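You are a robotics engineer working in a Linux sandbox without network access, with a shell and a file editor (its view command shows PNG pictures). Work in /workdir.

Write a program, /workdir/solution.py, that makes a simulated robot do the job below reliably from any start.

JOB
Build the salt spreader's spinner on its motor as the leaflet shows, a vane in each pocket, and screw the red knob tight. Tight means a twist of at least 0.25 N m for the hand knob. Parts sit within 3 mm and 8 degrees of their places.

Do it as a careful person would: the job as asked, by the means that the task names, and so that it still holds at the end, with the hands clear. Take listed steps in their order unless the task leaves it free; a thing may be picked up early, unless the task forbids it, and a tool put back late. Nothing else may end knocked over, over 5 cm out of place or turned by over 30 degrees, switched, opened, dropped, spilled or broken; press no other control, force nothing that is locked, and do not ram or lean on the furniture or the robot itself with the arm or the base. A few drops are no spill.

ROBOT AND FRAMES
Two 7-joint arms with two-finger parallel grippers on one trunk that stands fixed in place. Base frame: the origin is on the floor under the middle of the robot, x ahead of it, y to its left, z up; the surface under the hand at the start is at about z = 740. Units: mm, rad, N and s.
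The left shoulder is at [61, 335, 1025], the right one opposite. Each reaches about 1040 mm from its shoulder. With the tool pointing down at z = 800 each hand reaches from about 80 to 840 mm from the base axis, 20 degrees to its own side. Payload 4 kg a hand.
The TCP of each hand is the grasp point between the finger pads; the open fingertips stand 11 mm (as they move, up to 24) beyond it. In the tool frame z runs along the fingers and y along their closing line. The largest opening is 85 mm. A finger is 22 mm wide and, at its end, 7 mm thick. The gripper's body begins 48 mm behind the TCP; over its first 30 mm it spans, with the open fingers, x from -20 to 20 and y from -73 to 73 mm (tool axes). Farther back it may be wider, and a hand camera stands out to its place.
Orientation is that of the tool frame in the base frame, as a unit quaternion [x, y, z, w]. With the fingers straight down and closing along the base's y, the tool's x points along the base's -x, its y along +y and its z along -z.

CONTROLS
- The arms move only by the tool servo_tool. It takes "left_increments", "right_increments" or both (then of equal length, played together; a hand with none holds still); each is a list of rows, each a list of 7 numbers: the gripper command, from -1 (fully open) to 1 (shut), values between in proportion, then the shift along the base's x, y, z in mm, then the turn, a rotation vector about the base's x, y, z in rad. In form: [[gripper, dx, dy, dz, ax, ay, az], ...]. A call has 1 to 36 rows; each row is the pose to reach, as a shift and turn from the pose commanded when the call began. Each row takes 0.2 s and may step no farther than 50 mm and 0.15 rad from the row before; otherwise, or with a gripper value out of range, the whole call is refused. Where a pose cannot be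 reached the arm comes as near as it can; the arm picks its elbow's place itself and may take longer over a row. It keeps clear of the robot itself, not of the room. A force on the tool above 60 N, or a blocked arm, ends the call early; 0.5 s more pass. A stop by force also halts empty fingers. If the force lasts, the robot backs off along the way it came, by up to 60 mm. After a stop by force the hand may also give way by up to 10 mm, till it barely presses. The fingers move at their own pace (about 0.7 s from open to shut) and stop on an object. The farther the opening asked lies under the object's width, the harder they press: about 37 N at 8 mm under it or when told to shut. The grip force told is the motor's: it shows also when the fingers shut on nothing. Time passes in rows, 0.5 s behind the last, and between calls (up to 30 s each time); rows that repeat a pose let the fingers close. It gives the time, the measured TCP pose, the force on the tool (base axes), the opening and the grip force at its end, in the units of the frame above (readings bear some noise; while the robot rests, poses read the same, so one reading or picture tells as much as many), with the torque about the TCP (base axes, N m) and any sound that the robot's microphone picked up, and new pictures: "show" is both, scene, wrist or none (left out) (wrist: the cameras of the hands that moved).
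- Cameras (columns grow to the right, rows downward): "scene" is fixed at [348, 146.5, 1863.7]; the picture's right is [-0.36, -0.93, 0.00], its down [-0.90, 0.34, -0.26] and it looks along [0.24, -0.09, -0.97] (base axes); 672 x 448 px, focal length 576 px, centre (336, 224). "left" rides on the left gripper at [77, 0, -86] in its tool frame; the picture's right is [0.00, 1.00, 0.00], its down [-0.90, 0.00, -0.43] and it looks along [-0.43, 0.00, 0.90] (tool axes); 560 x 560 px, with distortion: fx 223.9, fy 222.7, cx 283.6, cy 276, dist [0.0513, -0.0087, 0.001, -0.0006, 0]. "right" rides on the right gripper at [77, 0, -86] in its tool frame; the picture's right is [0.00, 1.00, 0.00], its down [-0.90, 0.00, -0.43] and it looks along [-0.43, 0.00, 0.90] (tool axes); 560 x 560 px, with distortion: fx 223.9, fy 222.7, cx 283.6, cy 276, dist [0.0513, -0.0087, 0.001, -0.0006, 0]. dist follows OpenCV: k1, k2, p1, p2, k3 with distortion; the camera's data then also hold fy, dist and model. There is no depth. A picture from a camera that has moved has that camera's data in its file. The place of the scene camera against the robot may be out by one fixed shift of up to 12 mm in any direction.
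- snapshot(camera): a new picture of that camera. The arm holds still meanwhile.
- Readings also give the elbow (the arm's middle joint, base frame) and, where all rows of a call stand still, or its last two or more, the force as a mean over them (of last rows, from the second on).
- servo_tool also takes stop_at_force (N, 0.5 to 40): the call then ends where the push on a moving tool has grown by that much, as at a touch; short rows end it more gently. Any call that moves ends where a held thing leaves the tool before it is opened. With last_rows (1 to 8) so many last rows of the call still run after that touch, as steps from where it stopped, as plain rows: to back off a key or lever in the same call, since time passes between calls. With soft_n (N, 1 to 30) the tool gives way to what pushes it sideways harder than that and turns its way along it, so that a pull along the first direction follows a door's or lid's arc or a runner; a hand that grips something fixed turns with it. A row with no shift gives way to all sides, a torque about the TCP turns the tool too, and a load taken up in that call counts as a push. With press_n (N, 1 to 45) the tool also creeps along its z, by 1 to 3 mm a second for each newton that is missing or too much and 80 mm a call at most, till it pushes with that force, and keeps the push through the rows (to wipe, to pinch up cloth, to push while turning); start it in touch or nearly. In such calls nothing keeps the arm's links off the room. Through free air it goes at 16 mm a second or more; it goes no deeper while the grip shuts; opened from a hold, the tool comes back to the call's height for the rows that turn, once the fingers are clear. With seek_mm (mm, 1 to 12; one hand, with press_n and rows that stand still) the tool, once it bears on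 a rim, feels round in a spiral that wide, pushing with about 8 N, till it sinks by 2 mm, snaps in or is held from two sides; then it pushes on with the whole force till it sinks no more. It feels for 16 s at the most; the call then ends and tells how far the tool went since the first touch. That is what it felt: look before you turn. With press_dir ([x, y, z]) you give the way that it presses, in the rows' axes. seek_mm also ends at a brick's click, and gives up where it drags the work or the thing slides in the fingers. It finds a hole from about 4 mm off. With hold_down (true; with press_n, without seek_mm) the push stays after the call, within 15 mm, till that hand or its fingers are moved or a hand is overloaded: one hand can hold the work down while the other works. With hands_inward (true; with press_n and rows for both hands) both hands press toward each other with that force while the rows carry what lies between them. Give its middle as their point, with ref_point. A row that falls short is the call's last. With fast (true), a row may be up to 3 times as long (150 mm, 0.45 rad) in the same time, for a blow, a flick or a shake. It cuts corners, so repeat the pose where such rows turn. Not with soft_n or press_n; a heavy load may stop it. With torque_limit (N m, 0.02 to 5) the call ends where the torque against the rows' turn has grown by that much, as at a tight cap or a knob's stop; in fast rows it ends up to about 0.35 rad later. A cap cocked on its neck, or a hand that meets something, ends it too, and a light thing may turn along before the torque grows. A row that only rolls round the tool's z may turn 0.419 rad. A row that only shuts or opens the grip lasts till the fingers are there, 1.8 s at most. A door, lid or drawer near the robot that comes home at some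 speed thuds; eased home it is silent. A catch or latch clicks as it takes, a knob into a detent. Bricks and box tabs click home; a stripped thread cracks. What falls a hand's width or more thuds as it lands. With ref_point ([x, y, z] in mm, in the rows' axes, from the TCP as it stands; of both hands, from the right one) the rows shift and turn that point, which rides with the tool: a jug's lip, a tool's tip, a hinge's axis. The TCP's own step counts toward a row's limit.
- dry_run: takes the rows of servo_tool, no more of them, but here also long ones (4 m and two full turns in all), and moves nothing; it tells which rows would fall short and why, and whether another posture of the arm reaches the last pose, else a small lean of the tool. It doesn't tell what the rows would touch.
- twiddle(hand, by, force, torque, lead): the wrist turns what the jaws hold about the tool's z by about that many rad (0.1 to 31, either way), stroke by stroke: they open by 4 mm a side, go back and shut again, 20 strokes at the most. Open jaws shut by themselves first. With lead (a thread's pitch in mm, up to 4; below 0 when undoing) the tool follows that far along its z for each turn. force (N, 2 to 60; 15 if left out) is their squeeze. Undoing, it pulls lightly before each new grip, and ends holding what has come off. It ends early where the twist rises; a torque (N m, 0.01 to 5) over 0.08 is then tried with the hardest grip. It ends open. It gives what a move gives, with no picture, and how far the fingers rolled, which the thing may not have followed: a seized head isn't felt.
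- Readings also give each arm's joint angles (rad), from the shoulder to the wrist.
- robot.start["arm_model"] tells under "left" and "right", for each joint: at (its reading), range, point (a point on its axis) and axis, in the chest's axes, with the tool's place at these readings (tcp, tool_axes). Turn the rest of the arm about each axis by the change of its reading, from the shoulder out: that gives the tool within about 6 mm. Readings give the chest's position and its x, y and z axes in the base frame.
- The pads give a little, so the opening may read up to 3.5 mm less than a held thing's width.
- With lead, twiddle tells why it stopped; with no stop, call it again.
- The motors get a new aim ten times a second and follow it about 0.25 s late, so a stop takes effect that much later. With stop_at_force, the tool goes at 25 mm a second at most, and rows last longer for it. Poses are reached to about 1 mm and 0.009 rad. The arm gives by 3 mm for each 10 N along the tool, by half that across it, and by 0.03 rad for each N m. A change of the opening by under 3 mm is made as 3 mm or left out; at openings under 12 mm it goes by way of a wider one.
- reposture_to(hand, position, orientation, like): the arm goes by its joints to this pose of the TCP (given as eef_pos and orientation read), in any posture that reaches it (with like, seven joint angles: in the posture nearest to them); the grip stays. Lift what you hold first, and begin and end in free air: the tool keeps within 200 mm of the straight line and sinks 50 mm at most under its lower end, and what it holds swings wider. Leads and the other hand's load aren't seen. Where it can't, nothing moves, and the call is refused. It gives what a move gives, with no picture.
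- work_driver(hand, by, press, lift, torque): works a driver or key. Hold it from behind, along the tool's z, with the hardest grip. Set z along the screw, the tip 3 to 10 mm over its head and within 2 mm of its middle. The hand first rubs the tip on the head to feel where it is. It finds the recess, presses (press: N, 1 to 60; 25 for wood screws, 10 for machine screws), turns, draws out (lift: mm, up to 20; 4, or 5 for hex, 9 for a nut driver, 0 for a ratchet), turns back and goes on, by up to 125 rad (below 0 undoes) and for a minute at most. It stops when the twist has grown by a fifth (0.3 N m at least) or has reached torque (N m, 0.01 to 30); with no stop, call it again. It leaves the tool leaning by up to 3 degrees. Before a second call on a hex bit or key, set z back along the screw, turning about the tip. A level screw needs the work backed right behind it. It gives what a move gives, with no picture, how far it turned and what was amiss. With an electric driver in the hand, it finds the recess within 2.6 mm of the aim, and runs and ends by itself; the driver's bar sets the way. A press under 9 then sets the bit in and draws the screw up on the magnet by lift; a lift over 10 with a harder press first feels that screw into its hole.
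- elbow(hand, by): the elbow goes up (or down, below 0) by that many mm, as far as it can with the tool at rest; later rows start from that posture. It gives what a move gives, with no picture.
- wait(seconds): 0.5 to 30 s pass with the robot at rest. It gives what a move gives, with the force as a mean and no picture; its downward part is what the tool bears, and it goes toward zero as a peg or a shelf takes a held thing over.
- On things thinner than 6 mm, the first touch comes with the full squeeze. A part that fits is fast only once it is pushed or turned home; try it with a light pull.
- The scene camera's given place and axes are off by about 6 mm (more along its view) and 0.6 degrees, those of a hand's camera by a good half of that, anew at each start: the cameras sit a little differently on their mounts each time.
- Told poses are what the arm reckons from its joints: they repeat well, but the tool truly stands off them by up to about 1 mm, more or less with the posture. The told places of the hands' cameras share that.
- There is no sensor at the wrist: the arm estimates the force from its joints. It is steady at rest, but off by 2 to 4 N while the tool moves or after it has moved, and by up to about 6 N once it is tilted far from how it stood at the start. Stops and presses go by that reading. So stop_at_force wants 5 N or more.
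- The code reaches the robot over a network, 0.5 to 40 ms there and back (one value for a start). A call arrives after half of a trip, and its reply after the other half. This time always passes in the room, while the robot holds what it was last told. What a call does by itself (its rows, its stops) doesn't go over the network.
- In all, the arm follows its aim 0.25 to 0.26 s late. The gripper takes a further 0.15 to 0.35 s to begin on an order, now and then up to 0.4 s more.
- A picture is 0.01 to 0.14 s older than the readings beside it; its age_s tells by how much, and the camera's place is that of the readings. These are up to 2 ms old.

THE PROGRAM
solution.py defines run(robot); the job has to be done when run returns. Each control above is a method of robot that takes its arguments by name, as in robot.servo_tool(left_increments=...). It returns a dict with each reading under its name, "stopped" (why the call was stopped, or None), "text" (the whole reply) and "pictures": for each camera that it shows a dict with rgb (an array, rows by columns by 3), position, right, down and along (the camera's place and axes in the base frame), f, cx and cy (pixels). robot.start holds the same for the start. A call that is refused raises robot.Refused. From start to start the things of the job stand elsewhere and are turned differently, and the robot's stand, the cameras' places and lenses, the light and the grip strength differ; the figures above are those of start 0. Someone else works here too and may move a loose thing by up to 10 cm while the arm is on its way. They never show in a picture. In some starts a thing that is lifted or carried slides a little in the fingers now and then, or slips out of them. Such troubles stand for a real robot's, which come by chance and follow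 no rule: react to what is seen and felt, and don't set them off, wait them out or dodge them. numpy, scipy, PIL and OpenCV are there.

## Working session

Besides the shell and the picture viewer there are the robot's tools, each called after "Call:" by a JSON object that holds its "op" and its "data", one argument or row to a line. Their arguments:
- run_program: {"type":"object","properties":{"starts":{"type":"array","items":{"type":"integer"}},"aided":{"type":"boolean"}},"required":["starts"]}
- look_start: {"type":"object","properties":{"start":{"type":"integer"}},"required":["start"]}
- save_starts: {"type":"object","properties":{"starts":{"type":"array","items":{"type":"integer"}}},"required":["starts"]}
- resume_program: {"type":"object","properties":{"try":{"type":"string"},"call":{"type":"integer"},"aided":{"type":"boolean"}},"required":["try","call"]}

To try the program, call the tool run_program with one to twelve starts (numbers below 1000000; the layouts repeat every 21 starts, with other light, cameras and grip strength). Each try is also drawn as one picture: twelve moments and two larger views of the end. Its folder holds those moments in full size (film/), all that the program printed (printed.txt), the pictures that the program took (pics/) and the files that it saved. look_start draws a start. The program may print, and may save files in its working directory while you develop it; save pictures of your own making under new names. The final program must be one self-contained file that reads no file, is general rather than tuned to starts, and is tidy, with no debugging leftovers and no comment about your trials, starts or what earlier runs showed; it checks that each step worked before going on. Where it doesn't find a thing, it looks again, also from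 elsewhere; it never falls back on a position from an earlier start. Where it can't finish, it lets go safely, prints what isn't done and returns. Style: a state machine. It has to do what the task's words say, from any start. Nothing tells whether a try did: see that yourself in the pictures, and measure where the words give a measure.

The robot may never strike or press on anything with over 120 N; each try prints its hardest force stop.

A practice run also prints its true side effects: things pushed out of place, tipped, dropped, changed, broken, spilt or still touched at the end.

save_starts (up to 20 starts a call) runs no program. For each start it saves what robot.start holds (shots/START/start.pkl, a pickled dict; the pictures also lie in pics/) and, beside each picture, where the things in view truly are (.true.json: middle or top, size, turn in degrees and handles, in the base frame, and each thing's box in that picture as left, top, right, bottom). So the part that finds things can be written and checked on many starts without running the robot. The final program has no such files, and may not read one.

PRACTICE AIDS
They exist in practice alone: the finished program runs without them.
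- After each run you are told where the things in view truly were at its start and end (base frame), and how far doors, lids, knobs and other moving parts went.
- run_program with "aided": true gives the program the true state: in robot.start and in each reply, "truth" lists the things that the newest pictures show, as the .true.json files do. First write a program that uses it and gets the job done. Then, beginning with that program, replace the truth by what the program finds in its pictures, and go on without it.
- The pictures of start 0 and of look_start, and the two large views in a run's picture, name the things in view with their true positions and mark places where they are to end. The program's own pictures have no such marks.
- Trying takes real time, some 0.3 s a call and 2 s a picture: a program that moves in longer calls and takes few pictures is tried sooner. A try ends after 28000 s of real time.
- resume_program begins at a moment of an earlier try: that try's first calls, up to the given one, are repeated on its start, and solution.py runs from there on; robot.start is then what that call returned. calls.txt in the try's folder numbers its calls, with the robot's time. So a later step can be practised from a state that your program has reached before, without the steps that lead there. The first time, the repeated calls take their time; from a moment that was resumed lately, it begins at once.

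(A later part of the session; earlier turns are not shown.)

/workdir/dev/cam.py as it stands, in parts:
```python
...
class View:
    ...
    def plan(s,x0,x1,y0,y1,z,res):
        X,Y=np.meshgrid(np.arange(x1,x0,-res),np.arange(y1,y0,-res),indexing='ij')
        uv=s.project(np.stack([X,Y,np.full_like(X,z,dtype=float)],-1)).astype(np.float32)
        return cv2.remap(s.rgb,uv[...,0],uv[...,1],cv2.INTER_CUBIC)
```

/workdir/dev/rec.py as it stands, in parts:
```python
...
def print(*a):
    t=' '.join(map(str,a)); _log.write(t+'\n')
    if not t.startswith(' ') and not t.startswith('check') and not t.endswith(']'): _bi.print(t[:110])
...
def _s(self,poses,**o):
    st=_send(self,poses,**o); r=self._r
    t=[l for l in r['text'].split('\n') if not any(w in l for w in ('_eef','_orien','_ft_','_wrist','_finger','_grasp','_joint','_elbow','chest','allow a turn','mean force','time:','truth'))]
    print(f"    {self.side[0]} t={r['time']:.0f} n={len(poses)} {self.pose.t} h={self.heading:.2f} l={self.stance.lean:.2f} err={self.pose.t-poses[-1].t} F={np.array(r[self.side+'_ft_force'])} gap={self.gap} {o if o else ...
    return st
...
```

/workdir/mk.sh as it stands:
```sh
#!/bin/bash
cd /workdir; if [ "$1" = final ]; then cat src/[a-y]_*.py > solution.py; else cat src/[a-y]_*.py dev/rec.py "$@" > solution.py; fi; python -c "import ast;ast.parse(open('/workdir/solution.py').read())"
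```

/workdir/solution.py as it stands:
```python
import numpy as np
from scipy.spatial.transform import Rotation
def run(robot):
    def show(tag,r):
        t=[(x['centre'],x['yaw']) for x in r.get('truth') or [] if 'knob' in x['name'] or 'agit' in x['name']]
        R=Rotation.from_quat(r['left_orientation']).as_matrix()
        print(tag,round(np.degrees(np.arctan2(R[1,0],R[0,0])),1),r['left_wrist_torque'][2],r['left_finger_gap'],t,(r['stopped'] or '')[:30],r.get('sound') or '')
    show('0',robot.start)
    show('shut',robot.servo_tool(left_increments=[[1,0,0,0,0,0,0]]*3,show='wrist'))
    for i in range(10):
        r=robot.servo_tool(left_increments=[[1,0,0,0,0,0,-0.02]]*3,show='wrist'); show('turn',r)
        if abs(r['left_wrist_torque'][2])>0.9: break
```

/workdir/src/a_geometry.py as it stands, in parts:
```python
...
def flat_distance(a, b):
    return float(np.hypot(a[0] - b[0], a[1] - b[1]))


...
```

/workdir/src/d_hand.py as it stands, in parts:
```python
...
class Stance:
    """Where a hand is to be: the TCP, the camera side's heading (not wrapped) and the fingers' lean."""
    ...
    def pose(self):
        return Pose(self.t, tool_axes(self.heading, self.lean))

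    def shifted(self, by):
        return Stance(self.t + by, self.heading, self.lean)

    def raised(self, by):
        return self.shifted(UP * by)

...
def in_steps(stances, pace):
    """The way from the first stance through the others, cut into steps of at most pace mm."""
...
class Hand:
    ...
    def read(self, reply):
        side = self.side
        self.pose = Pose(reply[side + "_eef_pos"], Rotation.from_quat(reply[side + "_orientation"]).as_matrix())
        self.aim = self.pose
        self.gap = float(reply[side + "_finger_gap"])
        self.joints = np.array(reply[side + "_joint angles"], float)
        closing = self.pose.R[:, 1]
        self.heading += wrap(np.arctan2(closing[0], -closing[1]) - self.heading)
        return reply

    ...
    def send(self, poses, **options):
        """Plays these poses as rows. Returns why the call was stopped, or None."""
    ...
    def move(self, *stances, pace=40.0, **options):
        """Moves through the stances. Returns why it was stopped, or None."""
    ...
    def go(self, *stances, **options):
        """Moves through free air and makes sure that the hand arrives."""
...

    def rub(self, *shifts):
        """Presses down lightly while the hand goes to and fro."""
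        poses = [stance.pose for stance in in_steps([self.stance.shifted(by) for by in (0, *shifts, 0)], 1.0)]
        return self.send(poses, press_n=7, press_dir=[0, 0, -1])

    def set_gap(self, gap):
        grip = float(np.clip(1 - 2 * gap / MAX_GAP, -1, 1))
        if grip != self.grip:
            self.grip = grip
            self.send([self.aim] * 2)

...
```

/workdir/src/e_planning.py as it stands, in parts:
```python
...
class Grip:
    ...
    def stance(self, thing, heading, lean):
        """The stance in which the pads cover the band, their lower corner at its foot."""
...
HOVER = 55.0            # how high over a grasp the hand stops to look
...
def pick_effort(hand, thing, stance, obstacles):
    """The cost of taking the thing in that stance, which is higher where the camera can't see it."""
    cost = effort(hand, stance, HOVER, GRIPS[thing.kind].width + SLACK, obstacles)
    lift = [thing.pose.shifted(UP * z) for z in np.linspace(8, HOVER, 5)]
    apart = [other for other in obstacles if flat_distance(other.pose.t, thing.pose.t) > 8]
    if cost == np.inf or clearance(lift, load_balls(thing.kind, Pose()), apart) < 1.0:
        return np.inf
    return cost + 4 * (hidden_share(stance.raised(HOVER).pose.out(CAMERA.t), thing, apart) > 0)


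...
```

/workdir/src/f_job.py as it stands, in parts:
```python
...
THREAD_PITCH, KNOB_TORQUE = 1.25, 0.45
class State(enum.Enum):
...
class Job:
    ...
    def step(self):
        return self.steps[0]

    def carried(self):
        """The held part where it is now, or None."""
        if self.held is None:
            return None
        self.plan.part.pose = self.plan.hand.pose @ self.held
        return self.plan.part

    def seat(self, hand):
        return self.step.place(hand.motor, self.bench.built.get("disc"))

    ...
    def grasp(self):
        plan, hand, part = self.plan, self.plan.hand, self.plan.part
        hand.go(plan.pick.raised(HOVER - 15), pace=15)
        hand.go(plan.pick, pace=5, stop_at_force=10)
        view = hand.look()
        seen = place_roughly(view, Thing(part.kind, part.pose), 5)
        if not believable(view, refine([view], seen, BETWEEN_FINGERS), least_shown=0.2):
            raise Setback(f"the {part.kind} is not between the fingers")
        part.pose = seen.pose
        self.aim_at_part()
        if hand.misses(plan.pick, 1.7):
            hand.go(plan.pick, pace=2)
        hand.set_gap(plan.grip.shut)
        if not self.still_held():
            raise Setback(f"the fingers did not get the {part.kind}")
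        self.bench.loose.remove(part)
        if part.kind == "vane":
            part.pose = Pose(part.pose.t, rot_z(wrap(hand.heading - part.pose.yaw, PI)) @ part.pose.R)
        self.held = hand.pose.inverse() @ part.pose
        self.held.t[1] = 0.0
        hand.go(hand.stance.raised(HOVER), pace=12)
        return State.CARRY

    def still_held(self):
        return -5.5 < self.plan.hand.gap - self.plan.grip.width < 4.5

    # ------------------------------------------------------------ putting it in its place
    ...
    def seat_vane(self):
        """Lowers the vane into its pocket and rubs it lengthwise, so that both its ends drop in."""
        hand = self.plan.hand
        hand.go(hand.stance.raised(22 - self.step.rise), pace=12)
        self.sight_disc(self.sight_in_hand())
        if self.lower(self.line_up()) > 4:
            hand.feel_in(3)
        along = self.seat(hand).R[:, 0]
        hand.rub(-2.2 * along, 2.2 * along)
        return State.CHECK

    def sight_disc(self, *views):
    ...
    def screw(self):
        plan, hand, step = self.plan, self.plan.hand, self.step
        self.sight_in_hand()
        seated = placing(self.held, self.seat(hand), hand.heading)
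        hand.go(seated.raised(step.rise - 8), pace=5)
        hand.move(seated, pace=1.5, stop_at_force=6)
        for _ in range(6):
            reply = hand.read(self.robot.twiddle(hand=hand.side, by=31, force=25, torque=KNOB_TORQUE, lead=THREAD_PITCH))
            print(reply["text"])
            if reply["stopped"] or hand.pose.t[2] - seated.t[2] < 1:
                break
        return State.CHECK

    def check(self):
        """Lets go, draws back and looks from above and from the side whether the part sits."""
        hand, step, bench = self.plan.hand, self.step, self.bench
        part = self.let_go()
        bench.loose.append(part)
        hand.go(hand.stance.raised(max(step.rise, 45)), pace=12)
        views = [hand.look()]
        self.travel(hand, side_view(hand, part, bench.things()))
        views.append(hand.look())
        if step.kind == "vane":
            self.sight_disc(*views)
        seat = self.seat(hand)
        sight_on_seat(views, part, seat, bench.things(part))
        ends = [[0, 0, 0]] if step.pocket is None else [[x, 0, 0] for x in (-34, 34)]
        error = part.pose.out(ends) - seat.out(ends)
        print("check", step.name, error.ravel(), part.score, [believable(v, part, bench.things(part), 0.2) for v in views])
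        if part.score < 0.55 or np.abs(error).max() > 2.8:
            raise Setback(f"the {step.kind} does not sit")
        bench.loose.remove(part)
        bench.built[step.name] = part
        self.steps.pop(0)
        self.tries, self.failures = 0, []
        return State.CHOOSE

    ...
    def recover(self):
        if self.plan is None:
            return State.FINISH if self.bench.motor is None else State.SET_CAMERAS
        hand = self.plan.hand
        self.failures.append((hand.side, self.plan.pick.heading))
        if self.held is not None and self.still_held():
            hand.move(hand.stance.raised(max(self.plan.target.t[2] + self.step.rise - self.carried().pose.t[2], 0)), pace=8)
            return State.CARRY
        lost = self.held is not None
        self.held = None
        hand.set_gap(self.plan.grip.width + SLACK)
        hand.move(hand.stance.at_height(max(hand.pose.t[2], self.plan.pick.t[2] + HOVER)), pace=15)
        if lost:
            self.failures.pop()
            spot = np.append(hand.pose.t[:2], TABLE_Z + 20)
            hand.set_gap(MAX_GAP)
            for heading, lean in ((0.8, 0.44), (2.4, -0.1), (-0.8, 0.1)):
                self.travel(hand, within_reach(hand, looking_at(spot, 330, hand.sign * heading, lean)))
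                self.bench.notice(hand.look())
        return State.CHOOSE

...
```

Call:
{"op": "resume_program", "data": {
  "try": "010_start22",
  "call": 238,
  "aided": true
}}

```text
start 22: the program ran to its end; ended at 660 s after 11 calls; force stops 0; side effects: sp knob is still touched; picture: runs/012_start22/film.png
truly, at the start (base frame, mm): shaft seal middle [587.0, -216.0, 745.0], turned -75.0 degrees; drive hub middle [464.0, -206.0, 750.0], turned -112.0 degrees; spinner disc middle [550.0, 256.0, 752.0], turned -90.0 degrees; spinner vane middle [553.0, -76.0, 754.0], turned -6.0 degrees; spinner vane middle [622.0, -163.0, 754.0], turned 1.0 degrees; spinner vane middle [700.0, -241.0, 754.0], turned 20.0 degrees; spinner vane middle [596.0, -327.0, 754.0], turned -8.0 degrees; clamp cone middle [440.0, -290.0, 757.0], turned -78.0 degrees; salt agitator middle [753.0, -153.0, 749.0], turned -66.0 degrees; thrust washer middle [825.0, -244.0, 744.0], turned -86.0 degrees; hand knob middle [473.0, 47.0, 755.0], turned -67.0 degrees
truly, at the end (base frame, mm): spinner disc middle [660.0, 0.0, 827.0], turned -90.0 degrees; spinner vane middle [660.0, -55.0, 832.0], turned 89.0 degrees; spinner vane middle [661.0, 57.0, 832.0], turned 90.0 degrees; spinner vane middle [717.0, 0.0, 832.0], turned 0.0 degrees; spinner vane middle [605.0, 1.0, 832.0], turned 0.0 degrees; clamp cone middle [661.0, 0.0, 841.0], turned -138.0 degrees; salt agitator middle [660.0, 0.0, 867.0], turned -88.0 degrees; thrust washer middle [661.0, 0.0, 880.0], turned -87.0 degrees; hand knob middle [660.0, 0.0, 899.0], turned -175.0 degrees; leaflet middle [903.0, 196.0, 873.0], turned -93.0 degrees
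0 -109.5 -0.11 61.9 [([660.0, 0.0, 867.0], -88.0), ([660.0, 0.0, 899.0], -169.0)] the twist at the wrist rose to 
shut -109.5 -0.11 41.6 [([660.0, 0.0, 867.0], -88.0), ([660.0, 0.0, 899.0], -169.0)]  
turn -110.0 0.31 41.6 [([660.0, 0.0, 867.0], -88.0), ([660.0, 0.0, 899.0], -169.0)]  
turn -111.0 0.29 41.2 [([660.0, 0.0, 867.0], -88.0), ([660.0, 0.0, 899.0], -169.0)]  
turn -112.0 0.41 41.2 [([660.0, 0.0, 867.0], -88.0), ([660.0, 0.0, 899.0], -170.0)]  
turn -113.4 0.45 41.2 [([660.0, 0.0, 867.0], -88.0), ([660.0, 0.0, 899.0], -171.0)]  
turn -114.4 0.37 41.2 [([660.0, 0.0, 867.0], -88.0), ([660.0, 0.0, 899.0], -171.0)]  
turn -115.6 0.39 41.2 [([660.0, 0.0, 867.0], -88.0), ([660.0, 0.0, 899.0], -172.0)]  
turn -116.7 0.48 41.2 [([660.0, 0.0, 867.0], -88.0), ([660.0, 0.0, 899.0], -173.0)]  
turn -117.7 0.39 41.2 [([660.0, 0.0, 867.0], -88.0), ([660.0, 0.0, 899.0], -173.0)]  
turn -118.9 0.54 41.2 [([660.0, 0.0, 867.0], -88.0), ([660.0, 0.0, 899.0], -174.0)]  
turn -120.1 0.5 41.2 [([660.0, 0.0, 867.0], -88.0), ([660.0, 0.0, 899.0], -175.0)]
```

```bash
cd /workdir; python - <<'P'
import re
def sub(f,a,b):
    s=open(f).read(); assert s.count(a)==1,(f,a,s.count(a)); open(f,'w').write(s.replace(a,b))
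sub('src/d_hand.py','''    def rub(self, *shifts):
        """Presses down lightly while the hand goes to and fro."""
        poses = [stance.pose for stance in in_steps([self.stance.shifted(by) for by in (0, *shifts, 0)], 1.0)]
        return self.send(poses, press_n=7, press_dir=[0, 0, -1])
''','''    def scrape(self, by, **options):
        """Presses down lightly while the hand slides that way."""
        poses = [stance.pose for stance in in_steps([self.stance, self.stance.shifted(by)], 1.0)]
        return self.send(poses, press_n=7, press_dir=[0, 0, -1], **options)

    def twist(self, by, limit):
        """Turns the grip about the vertical, up to that torque. Returns the twist that it then bears."""
        before = self.torque
        self.move(Stance(self.pose.t, self.heading + by, self.stance.lean), torque_limit=limit)
        return abs(self.torque - before)
''')
sub('src/d_hand.py','''        self.gap = float(reply[side + "_finger_gap"])
''','''        self.gap = float(reply[side + "_finger_gap"])
        self.squeeze = float(reply[side + "_grasp_force"])
        self.torque = float(reply[side + "_wrist_torque"][2])
''')
sub('src/e_planning.py','np.linspace(8, HOVER, 5)','np.linspace(14, HOVER, 5)')
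sub('src/f_job.py','''        hand.go(hand.stance.raised(HOVER), pace=12)
        return State.CARRY

    def still_held(self):
        return -5.5 < self.plan.hand.gap - self.plan.grip.width < 4.5
''','''        self.lift()
        return State.CARRY

    def lift(self):
        """Lifts the held part off the table, or off the shaft if it is on it."""
        hand, foot = self.plan.hand, self.carried().pose.t
        threaded = flat_distance(foot, hand.motor.t) < 8
        hand.go(hand.stance.raised(max(TABLE_Z + STUD_TOP + 14 - foot[2], 0) if threaded else HOVER), pace=12)

    def still_held(self):
        hand = self.plan.hand
        return -5.5 < hand.gap - self.plan.grip.width < 4.5 and hand.squeeze > 5
''')
sub('src/f_job.py','''        """Lowers the vane into its pocket and rubs it lengthwise, so that both its ends drop in."""''',
'''        """Lowers the vane into its pocket and slides it against each end wall, so that both its ends drop in."""''')
sub('src/f_job.py','''        along = self.seat(hand).R[:, 0]
        hand.rub(-2.2 * along, 2.2 * along)
        return State.CHECK
''','''        outward, middle = self.seat(hand).R[:, 0], hand.pose.t
        for way in (-outward, outward):
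            hand.scrape(16 * way, stop_at_force=12)
            hand.scrape((middle - hand.pose.t) * [1, 1, 0])
        return State.CHECK
''')
sub('src/f_job.py','''            print(reply["text"])
            if reply["stopped"] or hand.pose.t[2] - seated.t[2] < 1:
                break
        return State.CHECK
''','''            if reply["stopped"] or hand.pose.t[2] - seated.t[2] < 1:
                break
        hand.grip = None
        hand.set_gap(0)
        print("twist", hand.twist(-0.12, KNOB_TORQUE), hand.twist(-0.02, KNOB_TORQUE))
        return State.CHECK
''')
sub('src/f_job.py','''        if part.score < 0.55 or np.abs(error).max() > 2.8:
''','''        if part.score < 0.55 or np.abs(error[:, :2]).max() > 3.2 or error[:, 2].max() > 3.5:
''')
sub('src/f_job.py','''            hand.move(hand.stance.raised(max(self.plan.target.t[2] + self.step.rise - self.carried().pose.t[2], 0)), pace=8)
''','''            self.lift()
''')
sub('dev/rec.py',"gap={self.gap} {o if","gap={self.gap} sq={self.squeeze} tq={self.torque} {o if")
P
./mk.sh; echo ok
```

```text
ok
```

Call:
{"op": "run_program", "data": {
  "starts": [21,25,26,27,28,30,31,32],
  "aided": true
}}

```text
start 21: the program ran to its end; ended at 736 s after 300 calls; force stops 0; side effects: none; picture: runs/013_start21/film.png
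truly, at the start (base frame, mm): shaft seal middle [540.0, -212.0, 745.0], turned -90.0 degrees; drive hub middle [450.0, -138.0, 750.0], turned -112.0 degrees; spinner disc middle [619.0, 302.0, 752.0], turned -44.0 degrees; spinner vane middle [722.0, -110.0, 754.0], turned 28.0 degrees; spinner vane middle [769.0, -190.0, 754.0], turned -25.0 degrees; spinner vane middle [646.0, -241.0, 754.0], turned 20.0 degrees; spinner vane middle [716.0, -359.0, 754.0], turned 0.0 degrees; clamp cone middle [505.0, -331.0, 757.0], turned -76.0 degrees; salt agitator middle [629.0, -92.0, 749.0], turned -54.0 degrees; thrust washer middle [766.0, -266.0, 744.0], turned -81.0 degrees; hand knob middle [459.0, 15.0, 755.0], turned -121.0 degrees
truly, at the end (base frame, mm): spinner disc middle [660.0, 0.0, 827.0], turned 0.0 degrees; spinner vane middle [717.0, 0.0, 832.0], turned 0.0 degrees; spinner vane middle [660.0, -57.0, 832.0], turned 90.0 degrees; spinner vane middle [661.0, 55.0, 832.0], turned 90.0 degrees; spinner vane middle [605.0, 0.0, 832.0], turned 0.0 degrees; clamp cone middle [660.0, 0.0, 841.0], turned -92.0 degrees; salt agitator middle [660.0, 0.0, 867.0], turned -180.0 degrees; thrust washer middle [661.0, -1.0, 880.0], turned -82.0 degrees; hand knob middle [660.0, 0.0, 899.0], turned 170.0 degrees
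GRASP: the agitator is not between the fingers
twist 0.6699999999999999 0.6
The spinner is built and its knob is tight.

start 25: the program ran to its end; ended at 789 s after 320 calls; force stops 0; side effects: none; picture: runs/013_start25/film.png
truly, at the start (base frame, mm): shaft seal middle [476.0, -28.0, 745.0], turned -119.0 degrees; drive hub middle [561.0, -227.0, 750.0], turned -65.0 degrees; spinner disc middle [579.0, 303.0, 752.0], turned -70.0 degrees; spinner vane middle [564.0, -38.0, 754.0], turned -1.0 degrees; spinner vane middle [772.0, -241.0, 754.0], turned -18.0 degrees; spinner vane middle [659.0, -184.0, 754.0], turned 28.0 degrees; spinner vane middle [593.0, -288.0, 754.0], turned -3.0 degrees; clamp cone middle [556.0, -370.0, 757.0], turned -59.0 degrees; salt agitator middle [652.0, -88.0, 749.0], turned -94.0 degrees; thrust washer middle [693.0, -273.0, 744.0], turned -85.0 degrees; hand knob middle [545.0, 97.0, 755.0], turned -54.0 degrees
truly, at the end (base frame, mm): spinner disc middle [660.0, 0.0, 827.0], turned -90.0 degrees; spinner vane middle [660.0, -56.0, 832.0], turned 90.0 degrees; spinner vane middle [605.0, 1.0, 832.0], turned 0.0 degrees; spinner vane middle [716.0, 0.0, 832.0], turned 0.0 degrees; spinner vane middle [661.0, 56.0, 832.0], turned 90.0 degrees; clamp cone middle [660.0, 1.0, 841.0], turned -59.0 degrees; salt agitator middle [660.0, 0.0, 867.0], turned -88.0 degrees; thrust washer middle [660.0, 1.0, 880.0], turned -134.0 degrees; hand knob middle [660.0, 0.0, 899.0], turned -84.0 degrees
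CARRY: the right hand did not get through: stopped in row 9 (right hand): the held thing left the tool; the co
twist 0.18999999999999995 0.14999999999999997
The spinner is built and its knob is tight.

start 26: the program ran to its end; ended at 809 s after 327 calls; force stops 0; side effects: none; picture: runs/013_start26/film.png
truly, at the start (base frame, mm): shaft seal middle [477.0, -95.0, 745.0], turned -90.0 degrees; drive hub middle [462.0, -212.0, 750.0], turned -58.0 degrees; spinner disc middle [589.0, 273.0, 752.0], turned -95.0 degrees; spinner vane middle [548.0, -40.0, 754.0], turned 20.0 degrees; spinner vane middle [767.0, -242.0, 754.0], turned 20.0 degrees; spinner vane middle [617.0, -279.0, 754.0], turned 1.0 degrees; spinner vane middle [612.0, -219.0, 754.0], turned 13.0 degrees; clamp cone middle [607.0, -396.0, 757.0], turned -85.0 degrees; salt agitator middle [735.0, -137.0, 749.0], turned -82.0 degrees; thrust washer middle [849.0, -312.0, 744.0], turned -91.0 degrees; hand knob middle [509.0, 36.0, 755.0], turned -119.0 degrees
truly, at the end (base frame, mm): spinner disc middle [660.0, 0.0, 827.0], turned -90.0 degrees; spinner vane middle [661.0, -56.0, 832.0], turned 90.0 degrees; spinner vane middle [716.0, 0.0, 832.0], turned 0.0 degrees; spinner vane middle [605.0, 1.0, 832.0], turned 0.0 degrees; spinner vane middle [661.0, 57.0, 832.0], turned 90.0 degrees; clamp cone middle [660.0, 1.0, 841.0], turned -83.0 degrees; salt agitator middle [660.0, 0.0, 867.0], turned -92.0 degrees; thrust washer middle [660.0, 0.0, 880.0], turned -121.0 degrees; hand knob middle [660.0, 0.0, 899.0], turned -70.0 degrees
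CARRY: the right hand did not get through: stopped in row 5 (right hand): the held thing left the tool; the co
GRASP: the knob is not between the fingers
CARRY: the left hand did not get through: stopped in row 12 (left hand): the held thing left the tool; the com
twist 0.15 0.2
The spinner is built and its knob is tight.

start 27: the program ran to its end; ended at 723 s after 279 calls; force stops 0; side effects: none; picture: runs/013_start27/film.png
truly, at the start (base frame, mm): shaft seal middle [574.0, -155.0, 745.0], turned -71.0 degrees; drive hub middle [545.0, -248.0, 750.0], turned -76.0 degrees; spinner disc middle [588.0, 285.0, 752.0], turned -61.0 degrees; spinner vane middle [664.0, -126.0, 754.0], turned -22.0 degrees; spinner vane middle [652.0, -205.0, 754.0], turned 15.0 degrees; spinner vane middle [660.0, -277.0, 754.0], turned 6.0 degrees; spinner vane middle [599.0, -329.0, 754.0], turned 5.0 degrees; clamp cone middle [647.0, -404.0, 757.0], turned -100.0 degrees; salt agitator middle [763.0, -202.0, 749.0], turned -30.0 degrees; thrust washer middle [753.0, -333.0, 744.0], turned -104.0 degrees; hand knob middle [467.0, 46.0, 755.0], turned -89.0 degrees
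truly, at the end (base frame, mm): spinner disc middle [660.0, 0.0, 827.0], turned -90.0 degrees; spinner vane middle [661.0, -56.0, 832.0], turned 90.0 degrees; spinner vane middle [717.0, 0.0, 832.0], turned 0.0 degrees; spinner vane middle [661.0, 56.0, 832.0], turned 90.0 degrees; spinner vane middle [604.0, 0.0, 832.0], turned 0.0 degrees; clamp cone middle [660.0, 0.0, 841.0], turned -100.0 degrees; salt agitator middle [660.0, -1.0, 867.0], turned 0.0 degrees; thrust washer middle [660.0, 1.0, 880.0], turned -59.0 degrees; hand knob middle [660.0, 0.0, 899.0], turned 175.0 degrees
twist 0.46 0.65
The spinner is built and its knob is tight.

start 28: the program ran to its end; ended at 191 s after 108 calls; force stops 0; side effects: none; picture: runs/013_start28/film.png
truly, at the start (base frame, mm): shaft seal middle [488.0, -116.0, 745.0], turned -80.0 degrees; drive hub middle [471.0, -225.0, 750.0], turned -81.0 degrees; spinner disc middle [613.0, 285.0, 752.0], turned -55.0 degrees; spinner vane middle [780.0, -135.0, 754.0], turned -19.0 degrees; spinner vane middle [742.0, -247.0, 754.0], turned 19.0 degrees; spinner vane middle [584.0, -275.0, 754.0], turned -13.0 degrees; spinner vane middle [633.0, -190.0, 754.0], turned 32.0 degrees; clamp cone middle [672.0, -398.0, 757.0], turned -87.0 degrees; salt agitator middle [659.0, -99.0, 749.0], turned -68.0 degrees; thrust washer middle [728.0, -306.0, 744.0], turned -96.0 degrees; hand knob middle [496.0, 94.0, 755.0], turned -124.0 degrees
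truly, at the end (base frame, mm): shaft seal middle [660.0, 0.0, 790.0], turned -168.0 degrees; drive hub middle [660.0, 0.0, 805.0], turned -180.0 degrees; spinner disc middle [613.0, 285.0, 752.0], turned -55.0 degrees; spinner vane middle [780.0, -135.0, 754.0], turned -19.0 degrees; spinner vane middle [742.0, -247.0, 754.0], turned 19.0 degrees; spinner vane middle [584.0, -275.0, 754.0], turned -13.0 degrees; spinner vane middle [633.0, -190.0, 754.0], turned 32.0 degrees; clamp cone middle [672.0, -398.0, 757.0], turned -87.0 degrees; salt agitator middle [521.0, -378.0, 749.0], turned 90.0 degrees; thrust washer middle [728.0, -306.0, 744.0], turned -96.0 degrees; hand knob middle [496.0, 94.0, 755.0], turned -124.0 degrees
APPROACH: the right hand did not get through: out of reach
APPROACH: the right hand did not get through: out of reach
APPROACH: the right hand did not get through: out of reach
APPROACH: the right hand did not get through: out of reach
APPROACH: the right hand did not get through: out of reach
APPROACH: the right hand did not get through: out of reach
APPROACH: the right hand did not get through: out of reach
APPROACH: the right hand did not get through: out of reach
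FINISH: the right hand did not get through: out of reach
Not done: disc, vane 1, vane 2, vane 3, vane 4, cone, agitator, washer, knob

start 30: the program ran to its end; ended at 782 s after 327 calls; force stops 0; side effects: none; picture: runs/013_start30/film.png
truly, at the start (base frame, mm): shaft seal middle [478.0, -100.0, 745.0], turned -67.0 degrees; drive hub middle [492.0, -241.0, 750.0], turned -109.0 degrees; spinner disc middle [577.0, 293.0, 752.0], turned -85.0 degrees; spinner vane middle [737.0, -146.0, 754.0], turned -2.0 degrees; spinner vane middle [619.0, -231.0, 754.0], turned 6.0 degrees; spinner vane middle [639.0, -131.0, 754.0], turned 3.0 degrees; spinner vane middle [631.0, -355.0, 754.0], turned -16.0 degrees; clamp cone middle [411.0, -277.0, 757.0], turned -91.0 degrees; salt agitator middle [750.0, -224.0, 749.0], turned -60.0 degrees; thrust washer middle [809.0, -309.0, 744.0], turned -87.0 degrees; hand knob middle [566.0, 12.0, 755.0], turned -74.0 degrees
truly, at the end (base frame, mm): spinner disc middle [660.0, 0.0, 827.0], turned -90.0 degrees; spinner vane middle [717.0, 0.0, 832.0], turned -1.0 degrees; spinner vane middle [661.0, 57.0, 832.0], turned 90.0 degrees; spinner vane middle [661.0, -55.0, 832.0], turned 90.0 degrees; spinner vane middle [604.0, 0.0, 832.0], turned 0.0 degrees; clamp cone middle [661.0, 0.0, 841.0], turned -151.0 degrees; salt agitator middle [660.0, 0.0, 867.0], turned -88.0 degrees; thrust washer middle [660.0, 0.0, 880.0], turned -89.0 degrees; hand knob middle [660.0, 0.0, 899.0], turned -146.0 degrees
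GRASP: the left hand did not get through: stopped in row 6 (left hand): the held thing left the tool; the comm
twist 0.41 0.63
The spinner is built and its knob is tight.

start 31: the program ran to its end; ended at 379 s after 195 calls; force stops 0; side effects: none; picture: runs/013_start31/film.png
truly, at the start (base frame, mm): shaft seal middle [500.0, -36.0, 745.0], turned -75.0 degrees; drive hub middle [465.0, -159.0, 750.0], turned -107.0 degrees; spinner disc middle [600.0, 260.0, 752.0], turned -89.0 degrees; spinner vane middle [709.0, -89.0, 754.0], turned -11.0 degrees; spinner vane middle [649.0, -145.0, 754.0], turned -35.0 degrees; spinner vane middle [647.0, -256.0, 754.0], turned 12.0 degrees; spinner vane middle [647.0, -344.0, 754.0], turned 25.0 degrees; clamp cone middle [552.0, -243.0, 757.0], turned -114.0 degrees; salt agitator middle [753.0, -219.0, 749.0], turned -48.0 degrees; thrust washer middle [730.0, -327.0, 744.0], turned -86.0 degrees; hand knob middle [537.0, 37.0, 755.0], turned -110.0 degrees
truly, at the end (base frame, mm): spinner disc middle [660.0, 0.0, 827.0], turned -90.0 degrees; spinner vane middle [707.0, -89.0, 754.0], turned -10.0 degrees; spinner vane middle [604.0, 0.0, 832.0], turned 180.0 degrees; spinner vane middle [661.0, 56.0, 832.0], turned 90.0 degrees; spinner vane middle [717.0, -1.0, 832.0], turned 0.0 degrees; clamp cone middle [552.0, -243.0, 757.0], turned -114.0 degrees; salt agitator middle [753.0, -219.0, 749.0], turned -48.0 degrees; thrust washer middle [730.0, -327.0, 744.0], turned -86.0 degrees; hand knob middle [430.0, 260.0, 755.0], turned 165.0 degrees
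GRASP: the right hand did not get through: stopped in row 6 (right hand): the held thing left the tool; the co
No way to take the vane.
Not done: vane 4, cone, agitator, washer, knob

start 32: the program ran to its end; ended at 770 s after 324 calls; force stops 0; side effects: none; picture: runs/013_start32/film.png
truly, at the start (base frame, mm): shaft seal middle [542.0, -120.0, 745.0], turned -82.0 degrees; drive hub middle [438.0, -188.0, 750.0], turned -108.0 degrees; spinner disc middle [616.0, 286.0, 752.0], turned -48.0 degrees; spinner vane middle [672.0, -98.0, 754.0], turned 10.0 degrees; spinner vane middle [570.0, -215.0, 754.0], turned 3.0 degrees; spinner vane middle [636.0, -273.0, 754.0], turned -15.0 degrees; spinner vane middle [646.0, -333.0, 754.0], turned -26.0 degrees; clamp cone middle [533.0, -321.0, 757.0], turned -120.0 degrees; salt agitator middle [750.0, -211.0, 749.0], turned -36.0 degrees; thrust washer middle [858.0, -223.0, 744.0], turned -100.0 degrees; hand knob middle [639.0, 95.0, 755.0], turned -92.0 degrees
truly, at the end (base frame, mm): spinner disc middle [660.0, 0.0, 827.0], turned -90.0 degrees; spinner vane middle [661.0, -56.0, 832.0], turned 90.0 degrees; spinner vane middle [717.0, 1.0, 832.0], turned 0.0 degrees; spinner vane middle [660.0, 57.0, 832.0], turned 91.0 degrees; spinner vane middle [604.0, 1.0, 832.0], turned 0.0 degrees; clamp cone middle [661.0, 0.0, 841.0], turned -135.0 degrees; salt agitator middle [660.0, 0.0, 867.0], turned 88.0 degrees; thrust washer middle [661.0, 0.0, 880.0], turned -86.0 degrees; hand knob middle [660.0, 0.0, 899.0], turned -148.0 degrees
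GRASP: the agitator is not between the fingers
GRASP: the agitator is not between the fingers
GRASP: the left hand did not get through: stopped in row 6 (left hand): the held thing left the tool; the comm
twist 0.43999999999999995 0.61
The spinner is built and its knob is tight.
```

```bash
cd /workdir/runs; for s in 21 25 26; do echo == $s; sed -n '/^SCREW/,/^CHECK/p' 013_start$s/log.txt | cut -c1-330; done; echo; sed -n '/^SEAT_VANE/,/^CHECK/p' 013_start21/log.txt | head -14| cut -c1-260; grep -h '^check' 013_*/log.txt | grep vane | cut -c1-120 | head -12
```

```text
== 21
SCREW @284 [knob]
    look 74 true [660.0, 0.0, 928.0] yaw -150.0 tilt 0 | mine [659.57   0.13 928.19] 30.3 tilt 0.3
    l t=516 n=3 [659.7   0.1 936.9] h=-1.57 l=-0.01 err=[-0.11  0.5   0.68] F=[ 0.6 -0.4  1. ] gap=41.2 sq=31.6 tq=-0.14  
    l t=519 n=15 [659.9  -0.6 924. ] h=-1.57 l=-0.01 err=[ 0.09 -0.2   7.78] F=[ 1.7 -1.9 -0.1] gap=41.2 sq=31.9 tq=-0.12 {'stop_at_force': 6} stopped in row 14 (left hand): the force on the tool changed by as much as was asked; the commanded pose now lies on the row's line, as far along as t
    twiddle {'hand': 'left', 'by': 31, 'force': 25, 'torque': 0.45, 'lead': 1.25} None ['left_eef_pos: [659.2, -0.2, 922.5]', 'left_wrist_torque: [0.12, 0.25, -0.32]', 'fingers rolled: 14.137', 'strokes: 6']
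    twiddle {'hand': 'left', 'by': 31, 'force': 25, 'torque': 0.45, 'lead': 1.25} None ['left_eef_pos: [660.2, 0.8, 920.5]', 'left_wrist_torque: [0.09, 0.18, -0.22]', 'fingers rolled: 12.741', 'strokes: 5']
    twiddle {'hand': 'left', 'by': 31, 'force': 25, 'torque': 0.45, 'lead': 1.25} the twist at the wrist rose to the torque asked for ['left_eef_pos: [660.2, -0.8, 919.9]', 'left_wrist_torque: [0.04, 0.16, -0.22]', 'fingers rolled: 10.996', 'strokes: 6']
    l t=722 n=2 [660.2  -0.8 920.1] h=-1.18 l=0.00 err=[0.  0.  0.2] F=[-0.9  0.5  1.5] gap=41.7 sq=31.8 tq=-0.04  
    l t=723 n=2 [660.2  -1.  920.1] h=-1.22 l=0.00 err=[ 0.  -0.2  0. ] F=[-2.  -1.   1.4] gap=41.7 sq=31.3 tq=-0.71 {'torque_limit': 0.45} stopped in row 2 (left hand): the torque grew by the amount asked; the commanded pose is now the measured one
    l t=724 n=2 [660.2  -1.  920. ] h=-1.22 l=0.01 err=[ 0.   0.  -0.1] F=[-2.2 -1.6  3.1] gap=41.7 sq=31.8 tq=-0.11 {'torque_limit': 0.45} 
twist 0.6699999999999999 0.6
CHECK @293 [knob]
== 25
SCREW @303 [knob]
    look 76 true [660.0, 0.0, 927.0] yaw -46.0 tilt 0 | mine [659.57   0.2  927.75] 14.1 tilt 0.2
    l t=566 n=3 [658.9  -0.  936.8] h=-0.79 l=-0.00 err=[-0.74 -0.01  0.46] F=[ 0.  -0.4  0.8] gap=41.7 sq=41.7 tq=-0.36  
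    l t=570 n=15 [659.7   0.5 924.1] h=-0.79 l=-0.00 err=[0.06 0.49 7.76] F=[-0.3  0.1  1.2] gap=41.7 sq=40.9 tq=-0.1 {'stop_at_force': 6} stopped in row 14 (left hand): the force on the tool changed by as much as was asked; the commanded pose now lies on the row's line, as far along as t
    twiddle {'hand': 'left', 'by': 31, 'force': 25, 'torque': 0.45, 'lead': 1.25} None ['left_eef_pos: [659.6, 0.6, 922.2]', 'left_wrist_torque: [-0.12, 0.05, -0.24]', 'fingers rolled: 15.01', 'strokes: 6']
    twiddle {'hand': 'left', 'by': 31, 'force': 25, 'torque': 0.45, 'lead': 1.25} None ['left_eef_pos: [660.5, -0.6, 920.8]', 'left_wrist_torque: [-0.07, 0.15, -0.37]', 'fingers rolled: 12.566', 'strokes: 5']
    twiddle {'hand': 'left', 'by': 31, 'force': 25, 'torque': 0.45, 'lead': 1.25} the twist at the wrist rose to the torque asked for ['left_eef_pos: [659.9, 0.2, 918.9]', 'left_wrist_torque: [-0.22, -0.01, -0.28]', 'fingers rolled: 10.542', 'strokes: 6']
    l t=770 n=2 [659.8   0.2 919.1] h=-0.37 l=0.01 err=[-0.1  0.   0.2] F=[-0.9  1.6  0.5] gap=41.7 sq=41.3 tq=-0.4  
    l t=770 n=2 [659.8   0.2 919. ] h=-0.41 l=0.01 err=[ 0.   0.  -0.1] F=[-2.2  1.6  2.1] gap=41.7 sq=41.4 tq=-0.59 {'torque_limit': 0.45} stopped in row 2 (left hand): the torque grew by the amount asked; the commanded pose is now the measured one
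    l t=771 n=2 [659.7   0.2 918.9] h=-0.42 l=0.01 err=[-0.1  0.  -0.1] F=[-1.5 -0.7  1.1] gap=41.7 sq=40.9 tq=-0.44 {'torque_limit': 0.45} 
twist 0.18999999999999995 0.14999999999999997
CHECK @312 [knob]
== 26
SCREW @311 [knob]
    look 80 true [660.0, -1.0, 928.0] yaw -30.0 tilt 0 | mine [659.28  -0.75 928.35] 90.1 tilt 0.2
    l t=592 n=3 [659.4  -0.9 937.6] h=-1.57 l=-0.00 err=[-0.03 -0.49  0.38] F=[ 1.8 -1.9 -0.6] gap=41.4 sq=38.3 tq=0.14  
    l t=595 n=15 [659.9  -0.9 924.7] h=-1.57 l=-0.00 err=[ 0.47 -0.49  7.48] F=[ 0.3  0.5 -1.1] gap=41.4 sq=38.0 tq=0.18 {'stop_at_force': 6} stopped in row 14 (left hand): the force on the tool changed by as much as was asked; the commanded pose now lies on the row's line, as far along as t
    twiddle {'hand': 'left', 'by': 31, 'force': 25, 'torque': 0.45, 'lead': 1.25} None ['left_eef_pos: [659.9, -0.2, 923.6]', 'left_wrist_torque: [-0.01, -0.23, 0.04]', 'fingers rolled: 14.312', 'strokes: 6']
    twiddle {'hand': 'left', 'by': 31, 'force': 25, 'torque': 0.45, 'lead': 1.25} None ['left_eef_pos: [660.8, -1.5, 923.3]', 'left_wrist_torque: [0.12, -0.12, 0.06]', 'fingers rolled: 12.566', 'strokes: 5']
    twiddle {'hand': 'left', 'by': 31, 'force': 25, 'torque': 0.45, 'lead': 1.25} the twist at the wrist rose to the torque asked for ['left_eef_pos: [659.7, -0.4, 922.7]', 'left_wrist_torque: [-0.08, -0.04, 0.12]', 'fingers rolled: 10.996', 'strokes: 6']
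    l t=795 n=2 [659.7  -0.3 922.9] h=-1.09 l=-0.00 err=[0.  0.1 0.2] F=[ 1.4  0.2 -0.7] gap=42.2 sq=39.2 tq=0.12  
    l t=796 n=2 [659.7  -0.3 922.9] h=-1.19 l=-0.00 err=[0. 0. 0.] F=[-0.7  0.4 -1.7] gap=42.2 sq=38.8 tq=-0.03 {'torque_limit': 0.45} stopped in row 2 (left hand): the torque grew by the amount asked; the commanded pose is now the measured one
    l t=797 n=2 [659.8  -0.4 922.9] h=-1.19 l=-0.01 err=[ 0.1 -0.1  0. ] F=[ 2.4  0.3 -0.3] gap=42.2 sq=38.4 tq=0.17 {'torque_limit': 0.45} stopped in row 2 (left hand): the torque grew by the amount asked; the commanded pose is now the measured one
twist 0.15 0.2
CHECK @320 [knob]

SEAT_VANE @120 [vane 1]
    r t=227 n=3 [712.6  -0.5 877.8] h=-0.00 l=0.20 err=[-0.2  0.2  0.4] F=[-1.8  0.9  0.4] gap=12.0 sq=31.7 tq=-0.06  
    look 36 true [716.0, -2.0, 854.0] yaw 0.0 tilt 0 | mine [715.18  -0.4  854.65] 179.9 tilt 0.2
    r t=228 n=2 [713.3   0.3 877.9] h=-0.02 l=0.20 err=[-0.25  0.33  0.1 ] F=[-2.   0.2  1.4] gap=12.0 sq=32.0 tq=-0.14  
    r t=229 n=4 [713.6   0.3 867.1] h=-0.02 l=0.20 err=[ 0.05  0.33 -0.15] F=[-1.5  0.6  2. ] gap=12.0 sq=31.7 tq=-0.05 {'stop_at_force': 8} 
    r t=232 n=9 [713.    0.8 857.2] h=-0.02 l=0.20 err=[-0.55  0.83  1.95] F=[-3.5  0.9  4.1] gap=12.0 sq=31.8 tq=-0.06 {'stop_at_force': 8} 
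    r t=232 n=2 [712.8   0.8 857. ] h=-0.02 l=0.21 err=[-0.75  0.83  2.75] F=[-2.5  1.2  4.4] gap=12.0 sq=31.8 tq=-0.06 {'stop_at_force': 14} 
    r t=235 n=17 [710.7   0.5 856.1] h=-0.02 l=0.23 err=[13.9  -0.64 -0.9 ] F=[-0.6  2.   1.8] gap=12.0 sq=31.7 tq=-0.11 {'press_n': 7, 'press_dir': [0, 0, -1], 'stop_at_force': 12} stopped in row 11 (right hand): the force on the tool changed by as much as wa
    r t=236 n=4 [711.3   0.8 855.6] h=-0.02 l=0.22 err=[-1.5  0.  -0.5] F=[-2.5  1.   6.1] gap=12.0 sq=31.2 tq=-0.09 {'press_n': 7, 'press_dir': [0, 0, -1]} 
    r t=239 n=17 [712.8   1.1 855.3] h=-0.01 l=0.20 err=[-14.5    0.64  -0.3 ] F=[-2.2  1.   1.6] gap=12.0 sq=32.3 tq=-0.11 {'press_n': 7, 'press_dir': [0, 0, -1], 'stop_at_force': 12} stopped in row 9 (right hand): the force on the tool changed by as much as 
    r t=240 n=2 [713.2   1.5 855.2] h=-0.01 l=0.21 err=[ 0.4  0.7 -0.1] F=[-2.2  0.8  5. ] gap=12.0 sq=32.3 tq=-0.13 {'press_n': 7, 'press_dir': [0, 0, -1]} 
CHECK @130 [vane 1]
SEAT_VANE @144 [vane 2]
    r t=268 n=3 [660.2  55.7 877.8] h=1.58 l=0.21 err=[0.3 0.8 0.2] F=[-1.1  2.9  0.4] gap=12.0 sq=31.9 tq=-0.07  
check vane 1 [-1.09  0.43  0.36 -1.22  1.06 -3.83] 0.8757985257985258 [np.True_, np.False_]
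check vane 2 [-0.7   0.36 -0.55 -0.4   0.36 -0.59] 0.8681818181818182 [np.True_, np.False_]
check vane 3 [ 0.45 -0.6   0.13  0.46 -0.22 -0.43] 0.8588007736943907 [np.True_, np.False_]
check vane 4 [-0.53 -0.79 -1.47 -0.74 -0.79 -1.56] 0.8772727272727272 [np.True_, np.False_]
check vane 1 [-0.2   0.66  1.92 -0.23  0.47 -0.15] 0.8409090909090909 [np.True_, np.False_]
check vane 2 [-0.42  0.28 -0.32 -0.49  0.28 -0.06] 0.9018181818181819 [np.True_, np.False_]
check vane 3 [ 1.88  0.26 -0.51  1.88  0.06 -0.87] 0.8491228070175438 [np.True_, np.False_]
check vane 4 [-0.3  -0.77 -1.61 -0.52 -0.77 -1.71] 0.853030303030303 [np.True_, np.False_]
check vane 1 [ 0.16 -0.73 -0.22  0.16 -0.74 -0.52] 0.8838797814207651 [np.True_, np.False_]
check vane 2 [-0.77  0.03  0.23 -0.51  0.03 -0.08] 0.8782828282828283 [np.True_, np.False_]
check vane 3 [-1.05  0.28 -2.51 -0.91  0.82  1.79] 0.8430091185410334 [np.True_, np.False_]
check vane 4 [ 0.9  -0.59 -1.83  0.8  -0.59 -1.92] 0.7878787878787878 [np.True_, np.False_]
```

```bash
cd /workdir/runs; grep -n -B12 -A8 -m1 'out of reach' 013_start28/log.txt | cut -c1-260; echo; tail -42 013_start31/log.txt | cut -c1-200
```

```text
92-    r t=129 n=2 [653.9   0.2 822.2] h=-0.16 l=0.58 err=[-0.2  -0.1   1.28] F=[-1.3 -4.5  5.4] gap=51.1 sq=27.6 tq=0.2 {'stop_at_force': 14} 
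93-CHECK @60 [hub]
94-    r t=130 n=2 [653.9   0.2 822.3] h=-0.16 l=0.58 err=[-0.2  -0.1   1.38] F=[-0.2 -1.8  3. ] gap=65.1 sq=0.1 tq=0.26  
95-    r t=133 n=11 [653.8   0.9 938.7] h=-0.16 l=0.58 err=[-0.1  0.7 -0.6] F=[-1.1 -0.2  1. ] gap=65.1 sq=0.0 tq=0.08  
96-    look 20 true [660.0, 0.0, 805.0] yaw -180.0 tilt 0 | mine [659.75  -0.67 805.56] -90.1 tilt 0.2
97-    r t=138 n=18 [659.2 -30.1 885.9] h=-1.57 l=-0.30 err=[-0.55  0.54  0.21] F=[-3.2 -0.4  0.9] gap=65.1 sq=0.1 tq=0.01  
98-    look 21 true [660.0, 0.0, 805.0] yaw -180.0 tilt 0 | mine [659.75  -0.67 805.56] -90.1 tilt 0.2
99-check hub [-1.1  -1.03 -0.87] 0.9216867469879518 [np.True_, np.True_]
100-CHOOSE @65 [disc]
101-  plan right agitator [661.32 -99.92 740.  ] h=1.19 l=0.3 cost=2.0 aside=[ 520. -380.  740.]
102-APPROACH @65 [disc]
103-    r t=139 n=2 [659.2 -29.9 885.7] h=-1.57 l=-0.30 err=[-0.55  0.74  0.01] F=[-3.2 -0.4  1.3] gap=45.1 sq=0.0 tq=0.01  
104:    r t=145 n=29 [ 658.5 -100.6  885.6] h=0.96 l=0.25 err=[-0.92  4.13 59.02] F=[-0.8  0.2  0.9] gap=45.1 sq=0.0 tq=0.05  right hand out of reach, approached as far as the arm can: row 24 (row 24: joint 7 at its end (1 is at the shoulder); short by 2.0 mm 
105-    r t=146 n=3 [ 658.4 -100.3  885.8] h=0.96 l=0.25 err=[-1.02  4.43 59.22] F=[-1.3  0.1  1.3] gap=45.1 sq=0.1 tq=0.03  right hand out of reach, approached as far as the arm can: row 1 (row 1: joint 7 at its end (1 is at the shoulder); short by 30.0 mm an
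106-APPROACH: the right hand did not get through: out of reach
107-RECOVER @68 [disc]
108-    r t=146 n=1 [ 658.4 -100.3  885.9] h=0.96 l=0.25 err=[0.  0.  0.1] F=[-1.4  0.1  1.3] gap=45.1 sq=0.0 tq=0.03  
109-CHOOSE @69 [disc]
110-  plan right agitator [661.32 -99.92 740.  ] h=1.19 l=0.3 cost=7.0 aside=[ 520. -380.  740.]
111-APPROACH @69 [disc]
112-    r t=147 n=3 [ 658.3 -100.5  884.5] h=0.97 l=0.25 err=[-1.12  4.23 57.92] F=[-0.4 -0.5  1.3] gap=45.1 sq=0.0 tq=0.1  right hand out of reach, approached as far as the arm can: row 1 (row 1: joint 7 at its end (1 is at the shoulder); short by 28.0 mm and

    r t=315 n=15 [630.8  56.6 914. ] h=3.15 l=-0.30 err=[0.03 0.12 0.41] F=[ 0.9 -0.3  0.5] gap=24.8 sq=0.0 tq=0.01  
    look 44 true [661.0, 56.0, 832.0] yaw 90.0 tilt 0 | mine [660.73  56.48 833.46] -90.1 tilt 0.6
check vane 2 [ 0.98  0.38 -2.09  0.69  0.38 -1.47] 0.8848484848484848 [np.True_, np.False_]
CHOOSE @168 [vane 3]
  plan right vane [ 648.19 -143.52  740.  ] h=2.53 l=0.35 cost=5.2 aside=False
APPROACH @168 [vane 3]
    r t=319 n=15 [ 653.3 -147.2  831.9] h=2.53 l=0.35 err=[-0.31  0.12 -0.72] F=[ 1.4  2.  -0.4] gap=24.8 sq=0.0 tq=0.31  
    look 45 true [649.0, -145.0, 754.0] yaw -35.0 tilt 0 | mine [ 648.19 -143.52  754.  ] 145.0 tilt 0.0
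GRASP @170 [vane 3]
    r t=320 n=2 [ 654.3 -149.1  817.9] h=2.53 l=0.35 err=[-0.01 -0.09  0.28] F=[1.4 0.2 1.2] gap=24.8 sq=0.1 tq=0.25  
    r t=323 n=10 [ 654.4 -149.3  777.6] h=2.53 l=0.35 err=[ 0.09 -0.29 -0.02] F=[1.  1.5 1.6] gap=24.8 sq=0.1 tq=0.3 {'stop_at_force': 10} 
    look 46 true [649.0, -145.0, 754.0] yaw -35.0 tilt 0 | mine [ 648.9 -145.2  754. ] 144.9 tilt 0.0
    r t=324 n=2 [ 654.5 -149.3  777.7] h=2.53 l=0.35 err=[ 0.19 -0.29  0.08] F=[1.2 1.4 1.8] gap=12.0 sq=32.6 tq=0.31  
    r t=326 n=6 [ 654.4 -149.2  832.9] h=2.53 l=0.35 err=[-0.1  0.1  0.2] F=[ 1.2  1.1 -0.4] gap=12.0 sq=32.8 tq=0.08  
CARRY @175 [vane 3]
    r t=332 n=29 [597.1   1.1 895.8] h=-0.01 l=0.35 err=[-0.01  0.82 -0.41] F=[ 0.5 -0.3  0.3] gap=12.0 sq=33.5 tq=-0.01  
SEAT_VANE @176 [vane 3]
    r t=334 n=3 [597.    0.8 877.6] h=-0.01 l=0.35 err=[-0.1 -0.3 -0.2] F=[ 1.1 -1.7  2.2] gap=12.0 sq=32.9 tq=0.26  
    look 47 true [604.0, 1.0, 852.0] yaw 180.0 tilt 0 | mine [603.64   0.75 853.98] -0.4 tilt 0.2
    r t=335 n=2 [597.    0.2 878.3] h=-0.01 l=0.35 err=[-0.34  0.39  0.7 ] F=[ 0.9 -1.   1.6] gap=12.0 sq=32.6 tq=0.21  
    r t=336 n=4 [597.8  -0.3 867.2] h=-0.01 l=0.35 err=[ 0.46 -0.11  0.1 ] F=[ 1.  -1.5  2.6] gap=12.0 sq=33.2 tq=0.16 {'stop_at_force': 8} 
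    r t=338 n=10 [597.   -0.3 862. ] h=-0.01 l=0.36 err=[-0.34 -0.11  6.9 ] F=[ 0.2 -1.5  1. ] gap=12.0 sq=31.8 tq=0.14 {'stop_at_force': 8} stopped in row 8 (right hand): the force on the tool change
    r t=355 n=3 [595.   -0.5 855.5] h=-0.01 l=0.39 err=[-2.  -0.2 -6.5] F=[-0.9 -4.5 11.1] gap=12.0 sq=32.5 tq=0.3 {'press_n': 9, 'press_dir': [0, 0, -1], 'seek_mm': 3} the right tool went since the f
    r t=358 n=17 [596.3   0.5 856.5] h=-0.00 l=0.38 err=[-14.7    1.08   1.  ] F=[-0.7 -2.8  2.7] gap=12.0 sq=33.1 tq=0.24 {'press_n': 7, 'press_dir': [0, 0, -1], 'stop_at_force': 12} stopped in row 1
    r t=359 n=3 [595.7  -0.1 856. ] h=-0.00 l=0.38 err=[ 0.7  0.4 -0.5] F=[ 0.1 -2.5  5.2] gap=12.0 sq=32.9 tq=0.16 {'press_n': 7, 'press_dir': [0, 0, -1]} 
    r t=362 n=17 [594.3  -0.4 856.3] h=-0.01 l=0.40 err=[14.6  -0.38  0.3 ] F=[ 0.5 -2.1  2.1] gap=12.0 sq=32.8 tq=0.19 {'press_n': 7, 'press_dir': [0, 0, -1], 'stop_at_force': 12} stopped in row 11 (
    r t=362 n=2 [594.3   0.  855.7] h=-0.01 l=0.40 err=[-0.7  0.5 -0.6] F=[ 0.2 -1.9  5.9] gap=12.0 sq=32.8 tq=0.24 {'press_n': 7, 'press_dir': [0, 0, -1]} 
CHECK @186 [vane 3]
    r t=364 n=2 [594.1  -0.1 856. ] h=-0.00 l=0.40 err=[-0.2 -0.1  0.3] F=[ 0.2 -1.9  1.5] gap=24.8 sq=0.0 tq=0.27  
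    r t=366 n=5 [594.1  -0.8 898.4] h=-0.01 l=0.40 err=[ 0.  -0.7 -2.6] F=[ 2.5 -2.8 -1.3] gap=24.8 sq=0.1 tq=0.14  
    r t=367 n=2 [594.2  -0.4 900.7] h=-0.00 l=0.40 err=[ 0.1 -0.3 -0.3] F=[ 2.4 -2.3  0.5] gap=24.8 sq=0.0 tq=0.18  
    look 48 true [604.0, 0.0, 832.0] yaw 180.0 tilt 0 | mine [602.09  -0.1  832.44] -0.2 tilt 3.1
    r t=370 n=15 [602.6 -29.8 912.8] h=-1.57 l=-0.30 err=[0.51 0.27 0.23] F=[ 1.1 -1.5  1.9] gap=24.8 sq=0.1 tq=0.05  
    look 49 true [604.0, 0.0, 832.0] yaw 180.0 tilt 0 | mine [602.09  -0.1  832.44] -0.2 tilt 3.1
check vane 3 [ 0.38  0.37 -0.39  0.38  0.71 -0.88] 0.9256756756756757 [np.True_, np.False_]
CHOOSE @192 [vane 4]
No way to take the vane.
FINISH @192 [vane 4]
    r t=376 n=22 [ 442.8 -284.9  979.9] h=1.16 l=-0.02 err=[ 0.11 -0.59  0.27] F=[0.7 0.1 2.6] gap=24.8 sq=0.1 tq=0.26  
    r t=378 n=11 [ 370.6 -400.  1009.7] h=2.40 l=0.10 err=[ 0.6  0.  -0.3] F=[2.3 1.9 0.1] gap=24.8 sq=0.0 tq=0.12  
    l t=379 n=2 [ 370.   400.1 1010.4] h=-2.40 l=0.10 err=[0.  0.1 0.4] F=[ 0.6  0.1 -0.6] gap=48.3 sq=0.1 tq=0.27  
Not done: vane 4, cone, agitator, washer, knob
```

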